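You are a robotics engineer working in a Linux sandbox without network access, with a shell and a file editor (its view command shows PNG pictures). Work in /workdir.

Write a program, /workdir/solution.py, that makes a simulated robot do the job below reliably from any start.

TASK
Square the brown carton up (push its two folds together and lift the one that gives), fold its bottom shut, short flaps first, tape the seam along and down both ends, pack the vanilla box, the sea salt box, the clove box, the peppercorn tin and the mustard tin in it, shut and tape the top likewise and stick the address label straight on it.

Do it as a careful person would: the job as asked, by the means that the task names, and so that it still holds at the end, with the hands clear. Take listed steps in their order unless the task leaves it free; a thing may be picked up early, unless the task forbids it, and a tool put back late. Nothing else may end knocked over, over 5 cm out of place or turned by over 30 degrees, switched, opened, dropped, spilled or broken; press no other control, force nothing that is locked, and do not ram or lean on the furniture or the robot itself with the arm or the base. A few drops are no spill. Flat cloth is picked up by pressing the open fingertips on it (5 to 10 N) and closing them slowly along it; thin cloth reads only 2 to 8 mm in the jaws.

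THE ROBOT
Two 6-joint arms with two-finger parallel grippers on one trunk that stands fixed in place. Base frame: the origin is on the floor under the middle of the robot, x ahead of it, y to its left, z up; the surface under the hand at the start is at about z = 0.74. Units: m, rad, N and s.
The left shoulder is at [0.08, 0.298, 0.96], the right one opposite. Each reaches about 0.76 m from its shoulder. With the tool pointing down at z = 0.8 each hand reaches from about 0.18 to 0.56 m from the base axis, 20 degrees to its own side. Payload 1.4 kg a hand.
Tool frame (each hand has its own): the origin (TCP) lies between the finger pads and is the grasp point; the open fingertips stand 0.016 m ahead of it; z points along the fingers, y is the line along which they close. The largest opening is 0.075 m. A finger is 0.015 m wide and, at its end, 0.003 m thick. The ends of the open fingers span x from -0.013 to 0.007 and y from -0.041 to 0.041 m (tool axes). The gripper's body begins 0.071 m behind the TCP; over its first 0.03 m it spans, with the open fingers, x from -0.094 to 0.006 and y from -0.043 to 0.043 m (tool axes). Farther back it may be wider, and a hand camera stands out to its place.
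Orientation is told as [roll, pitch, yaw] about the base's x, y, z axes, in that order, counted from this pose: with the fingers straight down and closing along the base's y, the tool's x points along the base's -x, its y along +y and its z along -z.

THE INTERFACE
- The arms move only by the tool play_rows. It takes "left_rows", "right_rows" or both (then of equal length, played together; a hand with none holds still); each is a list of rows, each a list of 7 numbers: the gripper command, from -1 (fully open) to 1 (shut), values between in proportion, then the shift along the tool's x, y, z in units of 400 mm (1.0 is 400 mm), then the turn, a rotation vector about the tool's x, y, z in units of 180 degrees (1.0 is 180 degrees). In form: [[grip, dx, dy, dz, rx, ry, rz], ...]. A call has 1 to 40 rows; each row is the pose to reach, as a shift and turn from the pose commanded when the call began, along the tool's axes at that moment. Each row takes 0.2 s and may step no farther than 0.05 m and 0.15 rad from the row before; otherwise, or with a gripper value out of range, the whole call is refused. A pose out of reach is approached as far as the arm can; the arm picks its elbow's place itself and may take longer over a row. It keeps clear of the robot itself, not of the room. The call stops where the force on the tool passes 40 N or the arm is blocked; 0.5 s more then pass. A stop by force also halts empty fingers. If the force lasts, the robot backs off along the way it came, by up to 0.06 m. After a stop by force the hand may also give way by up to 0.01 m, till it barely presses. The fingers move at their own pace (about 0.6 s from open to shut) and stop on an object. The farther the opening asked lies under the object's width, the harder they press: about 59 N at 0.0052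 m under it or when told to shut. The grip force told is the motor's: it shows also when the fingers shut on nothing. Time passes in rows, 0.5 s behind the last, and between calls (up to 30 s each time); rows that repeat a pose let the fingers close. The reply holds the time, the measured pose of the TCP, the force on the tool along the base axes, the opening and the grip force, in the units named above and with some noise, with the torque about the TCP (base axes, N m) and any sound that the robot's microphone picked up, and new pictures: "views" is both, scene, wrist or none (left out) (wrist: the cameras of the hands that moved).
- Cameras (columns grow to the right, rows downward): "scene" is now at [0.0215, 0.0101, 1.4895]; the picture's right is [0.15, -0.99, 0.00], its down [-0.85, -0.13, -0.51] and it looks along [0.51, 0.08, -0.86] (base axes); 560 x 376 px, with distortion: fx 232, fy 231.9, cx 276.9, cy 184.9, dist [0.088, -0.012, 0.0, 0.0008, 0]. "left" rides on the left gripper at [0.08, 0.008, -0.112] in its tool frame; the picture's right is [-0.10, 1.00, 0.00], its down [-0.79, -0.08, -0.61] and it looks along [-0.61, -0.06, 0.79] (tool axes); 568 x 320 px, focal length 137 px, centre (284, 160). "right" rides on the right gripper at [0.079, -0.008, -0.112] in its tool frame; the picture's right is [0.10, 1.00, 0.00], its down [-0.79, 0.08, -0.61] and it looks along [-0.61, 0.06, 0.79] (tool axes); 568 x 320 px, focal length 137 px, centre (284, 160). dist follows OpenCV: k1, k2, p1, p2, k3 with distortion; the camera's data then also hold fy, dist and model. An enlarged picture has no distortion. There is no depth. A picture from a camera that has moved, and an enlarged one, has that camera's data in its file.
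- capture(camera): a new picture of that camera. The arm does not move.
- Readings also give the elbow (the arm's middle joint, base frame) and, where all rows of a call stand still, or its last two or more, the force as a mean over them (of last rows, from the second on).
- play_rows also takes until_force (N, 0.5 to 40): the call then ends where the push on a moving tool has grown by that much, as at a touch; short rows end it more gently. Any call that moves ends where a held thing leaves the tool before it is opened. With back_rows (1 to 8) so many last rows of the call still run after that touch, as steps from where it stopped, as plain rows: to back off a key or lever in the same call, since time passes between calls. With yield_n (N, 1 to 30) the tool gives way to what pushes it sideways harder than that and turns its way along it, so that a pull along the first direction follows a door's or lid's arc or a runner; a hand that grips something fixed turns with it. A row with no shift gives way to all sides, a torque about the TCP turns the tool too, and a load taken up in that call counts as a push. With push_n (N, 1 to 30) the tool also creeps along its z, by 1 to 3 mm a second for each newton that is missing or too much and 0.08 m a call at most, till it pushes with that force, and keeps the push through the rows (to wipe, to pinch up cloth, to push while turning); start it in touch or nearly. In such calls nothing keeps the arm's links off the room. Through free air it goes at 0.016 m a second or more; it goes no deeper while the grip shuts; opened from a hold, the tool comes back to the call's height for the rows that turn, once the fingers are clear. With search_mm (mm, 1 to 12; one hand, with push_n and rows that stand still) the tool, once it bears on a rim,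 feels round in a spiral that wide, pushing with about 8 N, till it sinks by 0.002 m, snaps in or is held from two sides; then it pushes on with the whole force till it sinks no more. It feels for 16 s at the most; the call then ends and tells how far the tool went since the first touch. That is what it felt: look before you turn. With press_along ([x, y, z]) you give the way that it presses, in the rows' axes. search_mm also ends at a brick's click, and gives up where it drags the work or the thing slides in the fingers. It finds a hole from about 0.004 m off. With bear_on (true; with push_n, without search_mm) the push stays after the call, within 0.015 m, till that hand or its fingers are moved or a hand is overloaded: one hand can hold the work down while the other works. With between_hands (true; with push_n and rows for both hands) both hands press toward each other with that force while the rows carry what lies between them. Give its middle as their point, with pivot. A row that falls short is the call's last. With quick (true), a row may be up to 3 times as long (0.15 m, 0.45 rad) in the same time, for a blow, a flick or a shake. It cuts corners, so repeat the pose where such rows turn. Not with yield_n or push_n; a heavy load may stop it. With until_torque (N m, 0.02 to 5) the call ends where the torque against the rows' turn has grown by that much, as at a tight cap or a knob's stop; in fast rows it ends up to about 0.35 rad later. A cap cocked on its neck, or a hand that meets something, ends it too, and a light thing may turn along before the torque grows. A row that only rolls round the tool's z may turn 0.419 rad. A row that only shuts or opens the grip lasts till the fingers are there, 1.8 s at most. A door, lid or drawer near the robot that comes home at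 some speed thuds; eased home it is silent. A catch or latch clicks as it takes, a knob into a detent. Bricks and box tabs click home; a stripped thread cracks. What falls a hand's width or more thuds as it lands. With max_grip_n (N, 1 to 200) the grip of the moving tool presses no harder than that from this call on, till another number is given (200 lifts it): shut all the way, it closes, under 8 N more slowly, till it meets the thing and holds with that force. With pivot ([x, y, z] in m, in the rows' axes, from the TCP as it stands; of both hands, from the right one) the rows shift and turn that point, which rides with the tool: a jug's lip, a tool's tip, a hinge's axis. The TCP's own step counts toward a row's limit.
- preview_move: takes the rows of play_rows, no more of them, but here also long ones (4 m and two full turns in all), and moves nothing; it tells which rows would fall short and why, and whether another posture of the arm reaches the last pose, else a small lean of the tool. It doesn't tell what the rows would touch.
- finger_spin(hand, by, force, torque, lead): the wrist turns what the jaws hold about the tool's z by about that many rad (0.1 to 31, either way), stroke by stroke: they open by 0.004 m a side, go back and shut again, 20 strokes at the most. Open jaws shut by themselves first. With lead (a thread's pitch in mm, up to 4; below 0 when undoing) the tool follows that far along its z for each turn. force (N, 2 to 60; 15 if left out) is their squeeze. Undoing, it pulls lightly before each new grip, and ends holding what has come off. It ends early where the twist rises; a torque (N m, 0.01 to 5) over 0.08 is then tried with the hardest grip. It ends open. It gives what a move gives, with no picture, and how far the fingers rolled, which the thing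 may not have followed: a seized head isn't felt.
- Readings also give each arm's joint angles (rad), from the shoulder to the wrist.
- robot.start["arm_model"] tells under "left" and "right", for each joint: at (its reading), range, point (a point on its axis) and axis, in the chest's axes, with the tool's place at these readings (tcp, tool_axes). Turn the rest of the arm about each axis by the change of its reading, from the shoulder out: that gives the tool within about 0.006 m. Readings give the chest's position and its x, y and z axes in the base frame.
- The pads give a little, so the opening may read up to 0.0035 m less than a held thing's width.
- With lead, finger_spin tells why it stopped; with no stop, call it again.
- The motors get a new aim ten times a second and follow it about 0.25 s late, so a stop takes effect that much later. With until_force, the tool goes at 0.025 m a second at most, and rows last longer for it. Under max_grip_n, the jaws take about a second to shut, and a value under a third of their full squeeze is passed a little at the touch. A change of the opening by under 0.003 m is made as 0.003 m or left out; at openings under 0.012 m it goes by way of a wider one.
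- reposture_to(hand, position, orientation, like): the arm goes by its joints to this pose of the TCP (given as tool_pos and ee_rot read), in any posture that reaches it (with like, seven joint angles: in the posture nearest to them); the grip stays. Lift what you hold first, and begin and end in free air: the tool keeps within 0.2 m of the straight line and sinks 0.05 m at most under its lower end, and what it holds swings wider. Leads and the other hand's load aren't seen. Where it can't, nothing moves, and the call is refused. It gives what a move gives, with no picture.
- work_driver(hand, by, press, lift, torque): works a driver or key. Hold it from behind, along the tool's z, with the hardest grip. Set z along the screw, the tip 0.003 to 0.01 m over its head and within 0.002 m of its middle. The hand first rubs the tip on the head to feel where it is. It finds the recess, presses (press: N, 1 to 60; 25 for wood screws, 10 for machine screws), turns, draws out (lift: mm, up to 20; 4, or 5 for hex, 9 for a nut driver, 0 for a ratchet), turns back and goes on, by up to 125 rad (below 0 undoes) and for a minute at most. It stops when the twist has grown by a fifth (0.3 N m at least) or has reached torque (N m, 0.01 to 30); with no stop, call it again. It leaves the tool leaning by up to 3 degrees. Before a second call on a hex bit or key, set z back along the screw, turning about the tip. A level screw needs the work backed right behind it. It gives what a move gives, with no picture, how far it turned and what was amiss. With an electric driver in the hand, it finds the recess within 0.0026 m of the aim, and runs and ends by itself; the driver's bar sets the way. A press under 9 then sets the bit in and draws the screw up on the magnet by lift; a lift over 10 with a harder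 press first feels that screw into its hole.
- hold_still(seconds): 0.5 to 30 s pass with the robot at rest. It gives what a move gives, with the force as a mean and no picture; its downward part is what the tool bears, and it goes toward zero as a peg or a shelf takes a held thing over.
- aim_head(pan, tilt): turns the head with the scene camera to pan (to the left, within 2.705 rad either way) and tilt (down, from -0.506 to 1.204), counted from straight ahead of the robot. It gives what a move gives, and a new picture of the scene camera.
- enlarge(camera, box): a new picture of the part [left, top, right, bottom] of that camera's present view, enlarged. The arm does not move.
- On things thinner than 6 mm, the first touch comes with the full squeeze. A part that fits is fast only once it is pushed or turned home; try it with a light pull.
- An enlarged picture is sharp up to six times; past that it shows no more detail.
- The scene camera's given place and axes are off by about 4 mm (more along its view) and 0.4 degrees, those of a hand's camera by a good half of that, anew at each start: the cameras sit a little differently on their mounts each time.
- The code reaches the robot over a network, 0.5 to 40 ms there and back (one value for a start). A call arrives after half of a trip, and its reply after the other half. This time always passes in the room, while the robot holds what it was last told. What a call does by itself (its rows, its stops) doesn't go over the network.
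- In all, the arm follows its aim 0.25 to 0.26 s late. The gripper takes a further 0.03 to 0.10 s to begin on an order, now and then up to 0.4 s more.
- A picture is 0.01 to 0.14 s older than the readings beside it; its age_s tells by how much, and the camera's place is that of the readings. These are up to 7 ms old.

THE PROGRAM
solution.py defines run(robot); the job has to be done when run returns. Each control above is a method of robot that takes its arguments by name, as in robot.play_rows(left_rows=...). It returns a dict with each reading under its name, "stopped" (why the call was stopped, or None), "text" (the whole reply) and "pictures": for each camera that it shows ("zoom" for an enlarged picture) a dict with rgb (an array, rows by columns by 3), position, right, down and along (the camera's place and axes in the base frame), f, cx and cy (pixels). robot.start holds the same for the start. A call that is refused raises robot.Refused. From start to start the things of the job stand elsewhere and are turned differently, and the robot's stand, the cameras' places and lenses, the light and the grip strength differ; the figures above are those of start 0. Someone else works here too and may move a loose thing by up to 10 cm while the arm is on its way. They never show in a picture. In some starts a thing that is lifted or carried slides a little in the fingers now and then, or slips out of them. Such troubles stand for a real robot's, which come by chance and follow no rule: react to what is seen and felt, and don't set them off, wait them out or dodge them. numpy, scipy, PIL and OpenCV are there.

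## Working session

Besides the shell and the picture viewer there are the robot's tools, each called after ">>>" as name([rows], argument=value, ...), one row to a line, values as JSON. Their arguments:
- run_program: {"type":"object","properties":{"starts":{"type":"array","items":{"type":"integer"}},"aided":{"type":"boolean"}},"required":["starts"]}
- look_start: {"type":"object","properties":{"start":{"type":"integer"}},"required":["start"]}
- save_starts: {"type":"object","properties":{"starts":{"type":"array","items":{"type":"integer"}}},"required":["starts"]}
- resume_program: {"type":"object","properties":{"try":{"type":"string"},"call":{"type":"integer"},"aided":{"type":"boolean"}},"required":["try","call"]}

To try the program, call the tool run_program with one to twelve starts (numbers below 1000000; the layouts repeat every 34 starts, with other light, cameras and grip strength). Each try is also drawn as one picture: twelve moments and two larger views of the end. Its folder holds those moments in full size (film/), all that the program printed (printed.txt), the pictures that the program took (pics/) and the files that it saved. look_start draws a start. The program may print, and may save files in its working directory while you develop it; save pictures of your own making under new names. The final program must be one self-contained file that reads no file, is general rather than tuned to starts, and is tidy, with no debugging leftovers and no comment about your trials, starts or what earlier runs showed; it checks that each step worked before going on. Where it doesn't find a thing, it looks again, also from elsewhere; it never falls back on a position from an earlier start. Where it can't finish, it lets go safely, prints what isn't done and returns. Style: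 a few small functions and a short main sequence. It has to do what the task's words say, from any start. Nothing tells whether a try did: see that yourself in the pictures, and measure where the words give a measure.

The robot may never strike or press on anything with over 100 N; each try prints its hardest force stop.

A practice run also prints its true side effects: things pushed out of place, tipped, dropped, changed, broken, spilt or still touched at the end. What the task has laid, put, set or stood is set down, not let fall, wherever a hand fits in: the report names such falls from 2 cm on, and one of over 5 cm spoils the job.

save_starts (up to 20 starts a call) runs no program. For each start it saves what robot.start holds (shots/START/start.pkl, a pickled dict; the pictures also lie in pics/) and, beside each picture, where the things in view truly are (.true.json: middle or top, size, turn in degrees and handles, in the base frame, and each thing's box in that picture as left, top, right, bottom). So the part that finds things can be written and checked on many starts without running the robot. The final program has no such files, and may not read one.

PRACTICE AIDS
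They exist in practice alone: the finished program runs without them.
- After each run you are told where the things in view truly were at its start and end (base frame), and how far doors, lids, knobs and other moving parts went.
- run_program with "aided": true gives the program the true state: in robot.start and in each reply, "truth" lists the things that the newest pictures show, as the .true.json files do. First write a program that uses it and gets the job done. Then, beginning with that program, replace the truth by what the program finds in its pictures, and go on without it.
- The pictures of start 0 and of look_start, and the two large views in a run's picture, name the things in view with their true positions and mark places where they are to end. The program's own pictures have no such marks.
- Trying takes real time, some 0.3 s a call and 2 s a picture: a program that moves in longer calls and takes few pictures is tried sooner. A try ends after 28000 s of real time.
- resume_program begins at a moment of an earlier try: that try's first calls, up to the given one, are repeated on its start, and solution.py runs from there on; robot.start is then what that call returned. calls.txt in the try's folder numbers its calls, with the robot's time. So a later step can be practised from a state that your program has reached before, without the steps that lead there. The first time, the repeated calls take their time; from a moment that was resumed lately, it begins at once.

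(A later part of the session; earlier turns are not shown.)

View /workdir/pics/a.png

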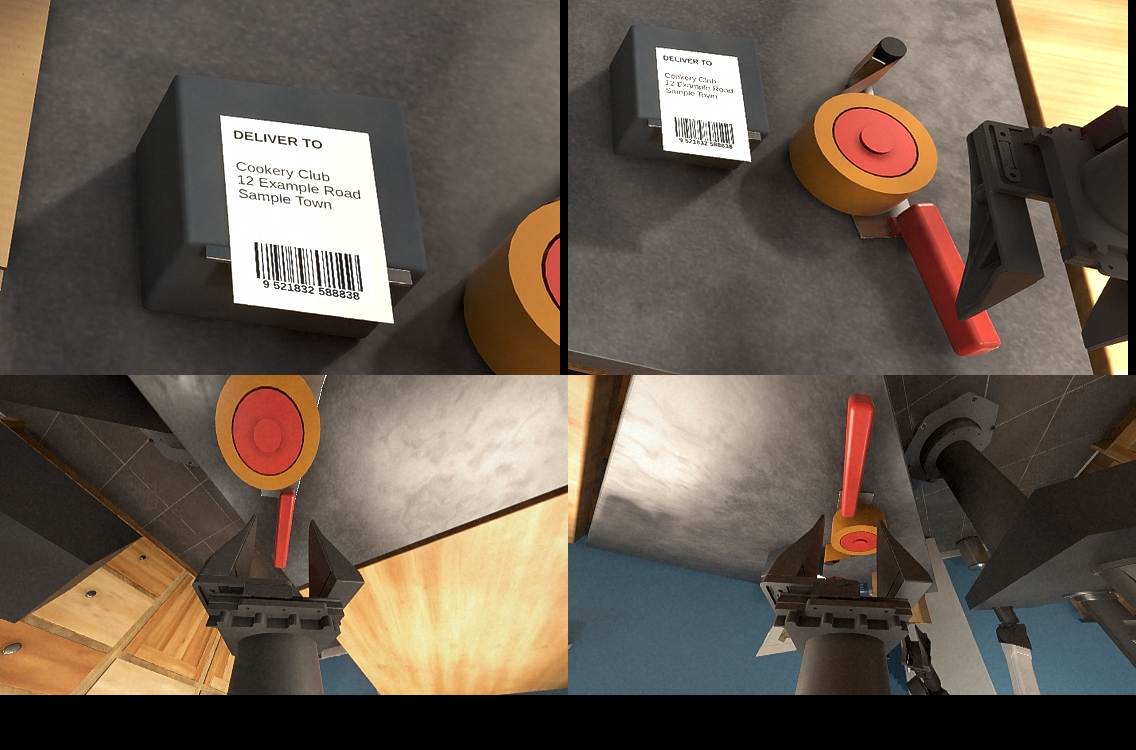

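```bash
cd /workdir && ls && wc -l src/*.py && cat src/a_motion.py
```

```text
__pycache__
dry
dry.py
e1.py
e2.py
e3.py
e4.py
kin.py
lib0.py
lib1.py
maps.py
mk.sh
mont.py
pics
rect.py
rep.py
runs
s1.py
shots
solution.py
src
start0
t.py
t0.py
tab.py
  248 src/a_motion.py
  131 src/b_space.py
  132 src/dev.py
    9 src/e10.py
   15 src/e5.py
   11 src/e6.py
    9 src/e7.py
   11 src/e8.py
   23 src/e9.py
   35 src/x_flap.py
   18 src/x_gun.py
   34 src/x_spin.py
   44 src/x_sq.py
   38 src/x_tape.py
   20 src/x_turn.py
  778 total
import cv2
import numpy as np
from scipy.spatial.transform import Rotation

X, Y, Z = np.eye(3)
DEG = np.pi / 180
DOWN = np.diag([-1.0, 1.0, -1.0])
OPEN, SHUT = 0.075, 0.0


class Failed(Exception):
    """A step that could not be done."""


# ---------------------------------------------------------------- geometry

def vec(*values):
    return np.array(values, float)


def unit(v):
    return v / np.linalg.norm(v, axis=-1, keepdims=True)


def turn(axis, angle):
    """Rotation matrices about a unit axis, by angles in radians."""
    k = np.cross(np.eye(3), axis)
    angle = np.asarray(angle, float)[..., None, None]
    return np.eye(3) + np.sin(angle) * k + (1 - np.cos(angle)) * (k @ k)


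def rx(degrees):
    return turn(X, np.multiply(degrees, DEG))


def ry(degrees):
    return turn(Y, np.multiply(degrees, DEG))


def rz(degrees):
    return turn(Z, np.multiply(degrees, DEG))


def rotvec(R):
    return Rotation.from_matrix(R).as_rotvec()


def apply(R, v):
    return (R @ np.asarray(v, float)[..., None])[..., 0]


def wrap(degrees, period=360):
    return (degrees + period / 2) % period - period / 2


# ---------------------------------------------------------------- arms

LINKS = np.array([[0.02, 0, 0], [0, 0, 0.264], [-0.06, 0, 0.245], [0, 0, 0.074], [0, 0, 0], [0.044, 0, 0.1663]])
AXES = (Z, Y, Y, Y, X, Z)
LOW = vec(-2.0, -1.53, 0.4, -1.535, -1.535, -2.059)
HIGH = vec(2.0, 2.05, 3.05, 1.535, 1.535, 2.059)
STIFFNESS = vec(80, 80, 80, 10, 10, 10)
STICTION = vec(0.008, 0.012, 0.006, 0.006, 0.005, 0.005)


def forward(base, q):
    """Tool place and axes, and the joints' places and axes, for joint angles q (..., 6)."""
    p, R, places, axes = np.broadcast_to(base, q.shape[:-1] + (3,)), np.eye(3), [], []
    for i, (axis, link) in enumerate(zip(AXES, LINKS)):
        R = R @ turn(axis, q[..., i])
        places.append(p)
        axes.append(R @ axis)
        p = p + R @ link
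    return p, R, np.stack(places, -2), np.stack(axes, -2)


def inverse(base, p, R):
    """Joint angles for tool poses, and how far (rad) they stay inside their limits."""
    wrist = p - R @ LINKS[5] - base
    q1 = np.arctan2(wrist[..., 1], wrist[..., 0])
    M = turn(Z, -q1) @ R
    pitch = np.arctan2(M[..., 0, 2], M[..., 2, 2])
    r = np.hypot(wrist[..., 0], wrist[..., 1]) - LINKS[0, 0] - LINKS[3, 2] * np.sin(pitch)
    z = wrist[..., 2] - LINKS[3, 2] * np.cos(pitch)
    upper, fore = np.linalg.norm(LINKS[1:3], axis=1)
    cosine = (r * r + z * z - upper ** 2 - fore ** 2) / (2 * upper * fore)
    elbow = np.arccos(np.clip(cosine, -1, 1))
    q2 = np.arctan2(r, z) - np.arctan2(fore * np.sin(elbow), upper + fore * np.cos(elbow))
    q3 = elbow - np.arctan2(LINKS[2, 0], LINKS[2, 2])
    q4 = wrap(pitch - q2 - q3, 2 * np.pi)
    q5 = np.arcsin(np.clip(-M[..., 1, 2], -1, 1))
    q = np.stack([q1, q2, q3, q4, q5, np.arctan2(M[..., 1, 0], M[..., 1, 1])], -1)
    return q, np.minimum(np.minimum(q - LOW, HIGH - q).min(-1), 3 * (1 - cosine) - 0.04)


class Hand:
    """One arm: where it is, where it is meant to be, and the command that makes up for its softness."""

    def __init__(self, side, reading):
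        self.side, self.sign = side, 1 if side == 'left' else -1
        self.base = vec(0.06, 0.3 * self.sign, 0.96)
        self.tip, self.push, self.opening = np.zeros(3), np.zeros(3), OPEN
        self.mass, self.centre, self.load = 0.0, np.zeros(3), np.zeros((0, 4))
        self.bias, self.heading = np.zeros(6), np.zeros(6)
        self.read(reading)
        self.goal = self.command = self.q

    def read(self, reading):
        R = Rotation.from_euler('xyz', reading[self.side + '_ee_rot']).as_matrix() @ DOWN
        self.q = inverse(self.base, np.array(reading[self.side + '_tool_pos']), R)[0]
        self.width = reading[self.side + '_width']

    def pose(self, q=None):
        """Place of the working point (tip), and the tool's axes."""
        p, R = forward(self.base, self.q if q is None else q)[:2]
        return p + R @ self.tip, R

    def solve(self, p, R):
        return inverse(self.base, p - R @ self.tip, R)

    def give(self, q, point, force):
        """How far a force at a point of the tool bends the joints."""
        p, R, places, axes = forward(self.base, q)
        return apply(np.cross(axes, (p + R @ point)[..., None, :] - places), force) / STIFFNESS

    def aim(self, q, push, heading):
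        """The command under which the arm rests at q and pushes with that force."""
        lead = self.give(q, self.centre, 9.81 * self.mass * Z) + self.give(q, self.tip, push)
        return np.clip(q + lead + self.bias + 0.7 * STICTION * heading, LOW + 0.005, HIGH - 0.005)

    def force(self):
        """The force with which the tip pushes, from how far the joints are bent."""
        bend = self.command - self.aim(self.q, np.zeros(3), np.zeros(6))
        model = np.array([self.give(self.q, self.tip, axis) for axis in np.eye(3)]).T
        return np.linalg.lstsq(model / STICTION[:, None], bend / STICTION, rcond=None)[0]


def way(p=None, R=None, **more):
    """A waypoint: tip place p and axes R, or joint angles q; opening, push (N) and rows are optional."""
    return dict(p=p, R=R, **more)


class Body:
    """Moves the two hands through waypoints."""

    def __init__(self, robot):
        self.robot = robot
        self.left, self.right = self.hands = Hand('left', robot.start), Hand('right', robot.start)

    def note(self, reply):
        for hand in self.hands:
            hand.read(reply)
        return reply

    def steps(self, hand, start, point, count):
        """Joint angles, pushes and openings on the way from one state to a waypoint."""
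        q0, push0, opening = start
        t = np.arange(1, count + 1)[:, None] / count
        if 'q' in point:
            q = q0 + t * (point['q'] - q0)
        else:
            (p0, R0), (p1, R1) = hand.pose(q0), self.end(hand, q0, point)
            q, margin = hand.solve(p0 + t * (p1 - p0), Rotation.from_rotvec(t * rotvec(R1 @ R0.T)).as_matrix() @ R0)
            if margin.min() < -0.02:
                raise Failed('the %s hand cannot reach %s' % (hand.side, p1.round(3)))
        pushes = push0 + t * (np.asarray(point.get('push', push0)) - push0)
        return [(a, b, point.get('opening', opening)) for a, b in zip(q, pushes)]

    @staticmethod
    def end(hand, q0, point):
        p, R = hand.pose(point.get('q', q0))
        return (p if point['p'] is None else np.asarray(point['p'], float)), (R if point['R'] is None else point['R'])

    def rows_needed(self, hand, start, point, speed):
        (p0, R0), (p1, R1) = hand.pose(start[0]), self.end(hand, start[0], point)
        swing = np.abs(point['q'] - start[0]).max() if 'q' in point else 0
        angle = max(swing, np.linalg.norm(rotvec(R1 @ R0.T)))
        change = np.linalg.norm(point.get('push', start[1]) - start[1])
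        rows = max(np.linalg.norm(p1 - p0) / (0.2 * speed), angle / min(0.12, 0.05 + speed), change / 3)
        return max(int(np.ceil(rows - 1e-6)), point.get('rows', 1))

    def move(self, routes, speed=0.2, **options):
        """Take each hand through its waypoints, in step with the other. Tells why it stopped, if it did."""
        routes = {h: r if isinstance(r, list) else [r] for h, r in routes.items()}
        states = {h: [(h.goal, h.push, h.opening)] for h in routes}
        for i in range(max(map(len, routes.values()))):
            points = {h: r[i] if i < len(r) else way() for h, r in routes.items()}
            count = max(self.rows_needed(h, states[h][-1], points[h], speed) for h in routes)
            for h in routes:
                states[h] += self.steps(h, states[h][-1], points[h], count)
        frames = [{h: (h.command, h.heading, *states[h][0]) for h in routes}]
        for i in range(1, len(next(iter(states.values())))):
            frame = {}
            for h in routes:
                q, push, opening = states[h][i]
                heading = np.clip(frames[-1][h][1] + (q - states[h][i - 1][0]) / 0.006, -1, 1)
                frame[h] = (h.aim(q, push, heading), heading, q, push, opening)
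            frames += self.fill(frames[-1], frame)
        return self.play(frames[1:], options)

    @staticmethod
    def fill(before, after):
        """The frames that lead to the next one within the step limits of a row."""
        count = 1
        for h in after:
            (p0, R0), (p1, R1) = forward(h.base, before[h][0])[:2], forward(h.base, after[h][0])[:2]
            count = max(count, int(max(np.linalg.norm(p1 - p0) / 0.046, np.linalg.norm(rotvec(R1 @ R0.T)) / 0.135)) + 1)
        return [{h: (before[h][0] + (after[h][0] - before[h][0]) * k / count, *after[h][1:]) for h in after}
                for k in range(1, count + 1)]

    def play(self, frames, options):
        while frames:
            rows = {}
            for h in frames[0]:
                p0, R0 = forward(h.base, h.command)[:2]
                p, R = forward(h.base, np.array([f[h][0] for f in frames[:40]]))[:2]
                grip = [1 - 2 * f[h][4] / OPEN for f in frames[:40]]
                rows[h] = np.column_stack([grip, (p - p0) @ R0 / 0.4, rotvec(R0.T @ R) / np.pi])
            far = np.any([(np.abs(r[:, 1:4]).max(1) > 0.98) | (np.linalg.norm(r[:, 4:], axis=1) > 0.9) for r in rows.values()], 0)
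            count = int(np.argmax(far)) if far.any() else len(far)
            reply = self.note(self.robot.play_rows(**{h.side + '_rows': r[:count].tolist() for h, r in rows.items()}, **options))
            stopped = reply['stopped']
            for h in rows:
                h.command, h.heading, h.goal, h.push, h.opening = frames[count - 1][h]
                if reply['stopped'] or h.side + ' hand out of reach' in reply['text']:
                    h.command, h.goal, h.push, stopped = h.q, h.q, np.zeros(3), stopped or 'out of reach'
            if stopped:
                return stopped
            frames = frames[count:]

    def settle(self, *hands):
        """In free air: learn how far the joints rest off their aim, and go to the aim once more."""
        routes = {}
        for h in hands:
            h.bias = h.bias + h.command - h.aim(h.q, h.push, h.heading)
            routes[h], h.goal = way(q=h.goal, rows=2), h.q
        return self.move(routes)

    def track(self, routes, most=6.0, free=np.eye(3), speed=0.08):
        """Like move, but after each waypoint push harder, by `most` N at the most, toward where a hand lags."""
        extra = {h: np.zeros(3) for h in routes}
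        for points in zip(*routes.values()):
            stopped = self.move({h: dict(point, push=point['push'] + extra[h]) for h, point in zip(routes, points)}, speed)
            if stopped:
                return stopped
            for h in routes:
                extra[h] = extra[h] + 160 * free @ (h.pose(h.goal)[0] - h.pose()[0])
                extra[h] *= min(1, most / (np.linalg.norm(extra[h]) + 1e-9))
```

```bash
cd /workdir && cat src/b_space.py src/dev.py
```

```text
# ---------------------------------------------------------------- shapes and clearance

LENGTH, WIDTH, HEIGHT, FLAP, BOARD = 0.21, 0.15, 0.101, 0.075, 0.0035


def block(centre, R, size):
    """A box as one row of numbers: centre, half sizes and axes."""
    return np.concatenate([centre, np.divide(size, 2), np.ravel(R)])


TRUNK = [block(vec(0, 0, 0.7), np.eye(3), (0.34, 0.9, 0.39)), block(vec(-0.005, 0, 1.25), np.eye(3), (0.08, 0.08, 0.7))]


def hand_spheres(opening, sign):
    """Spheres (x, y, z, radius) that outline a hand, in its tool frame."""
    spheres = []
    for z in np.arange(0.014, -0.07, -0.012):
        back = np.interp(z, [-0.071, -0.05, -0.02, 0.016], [-0.094, -0.065, -0.035, -0.013])
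        thick = np.interp(z, [-0.06, -0.004, 0.016], [0.024, 0.006, 0.003])
        for x in np.linspace(back + 0.002, 0.005, int((0.007 - back) / 0.022) + 2):
            for y in {0.002, max(0.002, thick - 0.002)} if x > 0 or x < back + 0.003 else {thick / 2}:
                spheres += [(x, side * (opening / 2 + y), z, 0.002) for side in (1, -1)]
    spheres += [(x, y, -0.082, 0.012) for x in np.linspace(-0.083, -0.005, 5) for y in np.linspace(-0.032, 0.032, 4)]
    spheres += [(-0.044, 0, z, 0.031) for z in (-0.105, -0.125, -0.145)] + [(-0.044, 0, -0.17, 0.038)]
    spheres += [(x, 0.006 * sign, -0.115, 0.009) for x in np.arange(-0.005, 0.07, 0.015)]
    return np.array(spheres + [(0.08, 0.008 * sign, -0.112, 0.018)])


def arm_spheres(hand, q, opening):
    """Centres (..., n, 3) and radii of the spheres that outline the hand, wrist and forearm."""
    p, R, joints, _ = forward(hand.base, q)
    own = np.vstack([hand_spheres(opening, hand.sign), hand.load])
    elbow, wrist, knuckle = joints[..., 2:3, :], joints[..., 3:4, :], joints[..., 4:5, :]
    along = np.linspace(0, 1, 7)[:, None]
    links = [elbow + along * (wrist - elbow), (wrist + knuckle) / 2]
    centres = np.concatenate([p[..., None, :] + own[:, :3] @ np.swapaxes(R, -1, -2)] + links, -2)
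    return centres, np.concatenate([own[:, 3], np.full(8, 0.042)])


def distance(points, box):
    """Signed distance of points from a box."""
    d = np.abs((points - box[:3]) @ box[6:].reshape(3, 3)) - box[3:6]
    return np.linalg.norm(np.maximum(d, 0), axis=-1) + np.minimum(d.max(-1), 0)


def gaps(hand, q, opening, boxes, spare=0.0):
    """The gap between the arm and each box; what lies within spare of the tip is left out."""
    centres, radii = arm_spheres(hand, q, opening)
    if spare:
        tip = hand.pose(q)[0][..., None, :]
        reach = np.linalg.norm(centres - tip, axis=-1).reshape(-1, len(radii))[0]
        centres, radii = centres[..., reach > spare, :], radii[reach > spare]
    return np.stack([(distance(centres, box) - radii).min(-1) for box in boxes], -1)


def clearance(hand, q, opening, boxes, spare=0.0):
    return gaps(hand, q, opening, [*TRUNK, *boxes], spare).min(-1)


def attitudes(yaws, leans, rolls):
    """Tool axes for all yaws (where the fingers point), leans (from straight down) and rolls, with their angles."""
    grid = np.stack(np.meshgrid(yaws, leans, rolls, indexing='ij'), -1).reshape(-1, 3)
    return rz(grid[:, 0]) @ ry(-grid[:, 1]) @ DOWN @ rz(grid[:, 2]), grid


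def carton_panels(centre, R, shear=90, low=(0, 0, 0, 0), high=(0, 0, 0, 0)):
    """Walls and flaps of the carton. Its axes run along the length, across and up; the walls
    come in the order -y, +x, +y, -x, and the flaps' angles count inward from straight."""
    side = WIDTH * vec(np.cos(shear * DEG), np.sin(shear * DEG), 0)
    corners = np.array([0 * X, LENGTH * X, LENGTH * X + side, side]) - (LENGTH * X + WIDTH * Y) / 2
    panels = []
    for i in range(4):
        a, b = corners[i], corners[(i + 1) % 4]
        run, span = unit(b - a), np.linalg.norm(b - a)
        inward = np.cross(Z, run)
        middle = (a + b) / 2 - inward * BOARD / 2
        panels.append(block(centre + R @ middle, R @ np.column_stack([run, inward, Z]), (span, BOARD, HEIGHT)))
        for up, angle in ((-1, low[i]), (1, high[i])):
            out = up * Z * np.cos(angle * DEG) + inward * np.sin(angle * DEG)
            at = middle + up * Z * (HEIGHT / 2 - BOARD * (i % 2)) + out * FLAP / 2
            panels.append(block(centre + R @ at, R @ np.column_stack([run, np.cross(out, run), out]), (span - 0.006, BOARD, FLAP)))
    return panels


def route(hand, target, boxes, opening):
    """Joint angles to pass through on a short, free way to the target."""
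    def free(path):
        q = np.vstack([np.linspace(a, b, int(np.abs(b - a).max() / 0.05) + 2) for a, b in zip(path, path[1:])])
        return all((gaps(hand, part, opening, boxes) > wanted).all() for part in (q[2::4], q))

    def backed(q):
        p, R = hand.pose(q)
        shifts = np.array([up * Z - back * R[:, 2] for up in (0, 0.04, 0.08, 0.14) for back in (0, 0.04, 0.09)])
        vias, margin = hand.solve(p + shifts, R)
        return vias[margin > -0.02]

    start = hand.goal
    wanted = np.minimum(0.025, 0.75 * gaps(hand, np.array([start, target]), opening, boxes).min(0) - 0.002)
    chance = np.random.default_rng(0)
    ends = [(a, b) for a in [start, *backed(start)] for b in [target, *backed(target)]]
    for spread in (0, 0.15, 0.3, 0.5):
        paths = []
        for a, b in ends:
            via = (a + b) / 2 + spread * (chance.normal(size=6) - vec(0, 1, 0, 0, 0, 0))
            paths.append(np.array([start, a, np.clip(via, LOW + 0.05, HIGH - 0.05), b, target]))
        for path in sorted(paths, key=lambda path: np.linalg.norm(np.diff(path, axis=0), axis=1).sum()):
            if free(path):
                return [b for a, b in zip(path, path[1:]) if np.abs(b - a).max() > 1e-4] or [target]
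    raise Failed('the %s hand finds no free way' % hand.side)


def arm_boxes(hand):
    """A few boxes round an arm, for the other arm to keep away from."""
    p, R, joints, _ = forward(hand.base, hand.goal)
    boxes = [block(p + R @ vec(-0.044, 0, -0.125), R, (0.11, 0.1, 0.17)), block(p + R @ vec(-0.015, 0, -0.015), R, (0.05, hand.opening + 0.03, 0.06)),
             block(p + R @ vec(0.04, 0, -0.112), R, (0.11, 0.04, 0.04))]
    boxes += [block(s[:3] @ R.T + p, R, 2 * s[3] * np.ones(3)) for s in hand.load]
    return boxes + [block(joints[2] + t * (joints[3] - joints[2]), np.eye(3), (0.08, 0.08, 0.08)) for t in np.linspace(0, 1, 4)]


def travel(body, hand, p, R, boxes, opening=None, speed=0.25):
    """Bring a hand to a pose through free air."""
    target, margin = hand.solve(np.asarray(p, float), R)
    if margin < 0:
        raise Failed('the %s hand cannot reach %s' % (hand.side, np.round(p, 3)))
    opening = hand.opening if opening is None else opening
    other = body.hands[hand is body.left]
    path = route(hand, target, list(boxes) + arm_boxes(other) + TRUNK, max(opening, hand.opening))
    return body.move({hand: [way(q=q, opening=opening) for q in path]}, speed)

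# ---------------------------------------------------------------- dev only
import pickle, os, sys, json, time
from PIL import Image
np.set_printoptions(precision=4, suppress=True, linewidth=200)
V = vec
class Spy:
    """counts calls, keeps truth"""
    def __init__(s, robot):
        s._r = robot; s.start = robot.start; s.Refused = robot.Refused; s.n = 0; s.truth = {}; s.last = robot.start; s.eat(robot.start); s.log=[]
    def eat(s, r):
        if r.get('truth') is not None: s.truth = {t['name']: t for t in r['truth']}
        if 'clock' in r: s.last = r
    def __getattr__(s, name):
        f = getattr(s._r, name)
        def g(**kw):
            r = f(**kw); s.n += 1; s.eat(r)
            open('replies.txt','a').write('#%d %s %s\n'%(s.n,name,r.get('text','')[:1500].replace('\n',' | ')))
            if r.get('stopped'): print('STOP', s.n, name, r['stopped'])
            if 'out of reach' in r.get('text', ''): print('REACH', s.n, [l for l in r['text'].split('\n') if 'out of reach' in l])
            snd = [l for l in r.get('text', '').split('\n') if 'sound' in l.lower() or 'heard' in l.lower()]
            if snd: print('SOUND', s.n, snd)
            return r
        return g
def project(c, P):
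    P = np.asarray(P, float) - c['position']; z = P @ c['along']; x = P @ c['right'] / z; y = P @ c['down'] / z
    if c.get('dist') is not None:
        k1, k2, p1, p2, k3 = c['dist']; r = x*x + y*y; g = 1 + r*(k1 + r*(k2 + r*k3))
        x, y = x*g + 2*p1*x*y + p2*(r + 2*x*x), y*g + p1*(r + 2*y*y) + 2*p2*x*y
    return np.stack([c['cx'] + c['f']*x, c['cy'] + c.get('fy', c['f'])*y], -1)
def boxat(c, P, r):
    u = project(c, P); k = c['f']*r/((np.asarray(P) - c['position']) @ c['along']); H, W = c['rgb'].shape[:2]
    return [int(v) for v in (max(0, u[0] - k*W/H), max(0, u[1] - k), min(W, u[0] + k*W/H), min(H, u[1] + k))]
def savepic(name, p):
    Image.fromarray(p['rgb']).save(name + '.png'); pickle.dump({k: v for k, v in p.items() if k != 'rgb'}, open(name + '.cam', 'wb'))
def tr(b):
    out = []
    for n, t in b.robot.truth.items():
        if n == 'brown carton': out.append('C%s y%s t%s' % (str(t['centre']).replace(' ', ''), t['yaw'], t['tilt']))
        elif n.startswith('brown carton') and 'now' in t and (abs(t['now']) > .5 or 'wall' in n): out.append(''.join(w[0] for w in n.split()[2:]) + ':%g' % t['now'])
    return ' '.join(sorted(out))
def snap(b, name, P=V(.42, 0, .84), r=.2):
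    p = b.robot.enlarge(camera='scene', box=boxat(b.scene, P, r))['pictures']['zoom']; savepic(name, p); print(name, tr(b)); return p
def cap(b, name, cam):
    p = b.robot.capture(camera=cam)['pictures'][cam]; savepic(name, p); return p
def show(b, tag='', hs='LR'):
    for n in hs:
        h = b.left if n == 'L' else b.right; p, R = h.pose(); pt, Rt = h.pose(h.goal)
        print(tag, n, p.round(3), 'e', ((p - pt)*1e3).round(0), (rotvec(R @ Rt.T)/DEG).round(0), 'F', h.force().round(0), 'w%.4f' % h.width)
def checkpoint(b, name):
    spy = b.robot; b.robot = None
    b.truth_then = spy.truth; pickle.dump((spy.n, pack(b)), open('ck_%s.pkl' % name, 'wb')); b.robot = spy
    print('CHECKPOINT', name, 'call', spy.n, 't=%.0f' % spy.last['clock'])
def pack(o, memo=None):
    memo = {} if memo is None else memo
    if type(o).__name__ in globals() and hasattr(o, '__dict__') and not isinstance(o, type):
        if id(o) in memo: return ('__ref', id(o))
        memo[id(o)] = 1; return ('__obj', type(o).__name__, id(o), {k: pack(v, memo) for k, v in o.__dict__.items()})
    if isinstance(o, dict): return {k: pack(v, memo) for k, v in o.items()}
    if type(o) in (list, tuple): return type(o)(pack(v, memo) for v in o)
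    return o
def unpack(o, memo):
    if isinstance(o, tuple) and o and isinstance(o[0], str) and o[0] == '__ref': return memo[o[1]]
    if isinstance(o, tuple) and o and isinstance(o[0], str) and o[0] == '__obj':
        x = memo[o[2]] = object.__new__(globals()[o[1]]); x.__dict__.update({k: unpack(v, memo) for k, v in o[3].items()}); return x
    if isinstance(o, dict): return {k: unpack(v, memo) for k, v in o.items()}
    if type(o) in (list, tuple): return type(o)(unpack(v, memo) for v in o)
    return o
def restore(robot, run, name):
    import glob
    n, o = pickle.load(open(glob.glob('/workdir/runs/%03d_*/ck_%s.pkl' % (run, name))[0], 'rb')); b = unpack(o, {})
    b.robot = Spy(robot); b.robot.n = n
    if hasattr(b, 'truth_then'): b.robot.truth = b.truth_then
    for h in b.hands: h.__dict__.setdefault("load", np.zeros((0, 4)))
    return b
def begin(robot, cls=None):
    b = (cls or Body)(Spy(robot)); b.scene = robot.start['pictures']['scene']; return b
def table_box(): return block(V(.9, 0, .69), np.eye(3), (1.6, 2, .1))
def search(h, pts, opening, obst, yaws=range(-180, 180, 15), leans=range(0, 91, 10), rolls=range(-180, 180, 15), spare=.02, top=5, cap=.02):
    """pts: tip places; obst: list of box lists (one per point) or one list"""
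    Rs, g = attitudes(yaws, leans, rolls); pts = np.array(pts, float)
    q, m = h.solve(pts[:, None], Rs[None]); m = m.min(0); ok = m > .05
    Rs, g, q, m = Rs[ok], g[ok], q[:, ok], m[ok]
    if not isinstance(obst[0], list): obst = [obst]*len(pts)
    c = np.min([clearance(h, q[i], opening, obst[i], spare) for i in range(len(pts))], 0)
    s = np.minimum(c, cap)*50 + np.minimum(m, .5); o = np.argsort(-s)[:top]
    for i in o: print('  att', g[i], 'clear %.3f margin %.2f' % (c[i], m[i]), q[0, i].round(1))
    return Rs[o[0]]
def att(y, l, r): return attitudes([y], [l], [r])[0][0]
def overlay(p, name, b=None, boxes=()):
    im = p['rgb'].copy()
    for h in (b.hands if b else ()):
        for u in project(p, arm_spheres(h, h.q, h.width)[0]): cv2.circle(im, tuple(int(v) for v in u), 1, (255, 0, 0), -1)
    for x in boxes:
        S = np.array([[i, j, k] for i in (-1, 1) for j in (-1, 1) for k in (-1, 1)]); u = project(p, x[:3] + (S*x[3:6]) @ x[6:].reshape(3, 3).T).round().astype(int)
        for i in range(8):
            for j in range(i):
                if np.abs(S[i] - S[j]).sum() == 2: cv2.line(im, tuple(map(int, u[i])), tuple(map(int, u[j])), (0, 255, 255), 1)
    Image.fromarray(im).save(name + '.png')
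def follow(h, pts, opening, obst, yaws=range(-180, 180, 15), leans=range(0, 91, 10), rolls=range(-180, 180, 15), spare=.02, cap=.02, smooth=.5, pr=True):
    Rs, g = attitudes(yaws, leans, rolls); pts = np.array(pts, float)
    if not isinstance(obst[0], list): obst = [obst]*len(pts)
    layers = []
    for p, ob in zip(pts, obst):
        q, m = h.solve(p, Rs); ok = np.flatnonzero(m > .08); c = clearance(h, q[ok], opening, ob, spare)
        s = -np.minimum(c, cap)*100 - 2*np.minimum(m[ok], .4) + 10*(c < .005); o = np.argsort(s)[:600]
        layers.append((ok[o], q[ok[o]], s[o], c[o], m[ok[o]]))
    tot = layers[0][2]; back = []
    for a, c in zip(layers, layers[1:]):
        d = tot[:, None] + smooth*10*((a[1][:, None] - c[1][None])**2).sum(-1); back.append(d.argmin(0)); tot = d.min(0) + c[2]
    idx = [int(tot.argmin())]
    for k in back[::-1]: idx.insert(0, int(k[idx[0]]))
    for i, l in zip(idx, layers):
        if pr: print('  att', g[l[0][i]], 'clear %.3f margin %.2f' % (l[3][i], l[4][i]), l[1][i].round(1))
    return [Rs[l[0][i]] for i, l in zip(idx, layers)]
SIDES = ('front', 'left', 'back', 'right')
def true_carton(truth):
    g = lambda n: truth.get('brown carton ' + n)
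    lw = next((f(g(n)['now']) for n, f in (('left wall', float), ('right wall', float), ('back wall', lambda a: 180 - a)) if g(n)), 90.)
    low, high = ([g('%s %s flap' % (s, e))['now'] if g('%s %s flap' % (s, e)) else np.nan for s in SIDES] for e in ('bottom', 'top'))
    P = carton_panels(np.zeros(3), np.eye(3), 180 - lw, np.nan_to_num(low), np.nan_to_num(high)); A, B = [], []
    for i, s in enumerate(SIDES):
        for k, t in enumerate((g(s + ' wall') if i else truth.get('brown carton'), g(s + ' bottom flap'), g(s + ' top flap'))):
            if t: A.append(P[3*i + k][:3]); B.append(t['centre'])
    if len(A) < 3: return None
    A, B = np.array(A), np.array(B); R = Rotation.align_vectors(B - B.mean(0), A - A.mean(0))[0].as_matrix()
    return B.mean(0) - R @ A.mean(0), R, lw, np.array(low), np.array(high)
def tr(b):
    c = true_carton(b.robot.truth)
    if c is None: return 'carton unseen'
    f = lambda a: ','.join('?' if np.isnan(x) else '%.0f' % x for x in a); k = np.abs(c[1][2]).argmax()
    return 'C%s yaw%.1f up%s%s tilt%.0f lw%.1f bot %s top %s' % (c[0].round(3), np.degrees(np.arctan2(-c[1][0, 0], c[1][1, 0])), '+-'[int(c[1][2, k] < 0)], 'xyz'[k], np.degrees(np.arccos(min(1, abs(c[1][2, k])))), c[2], f(c[3]), f(c[4]))
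```

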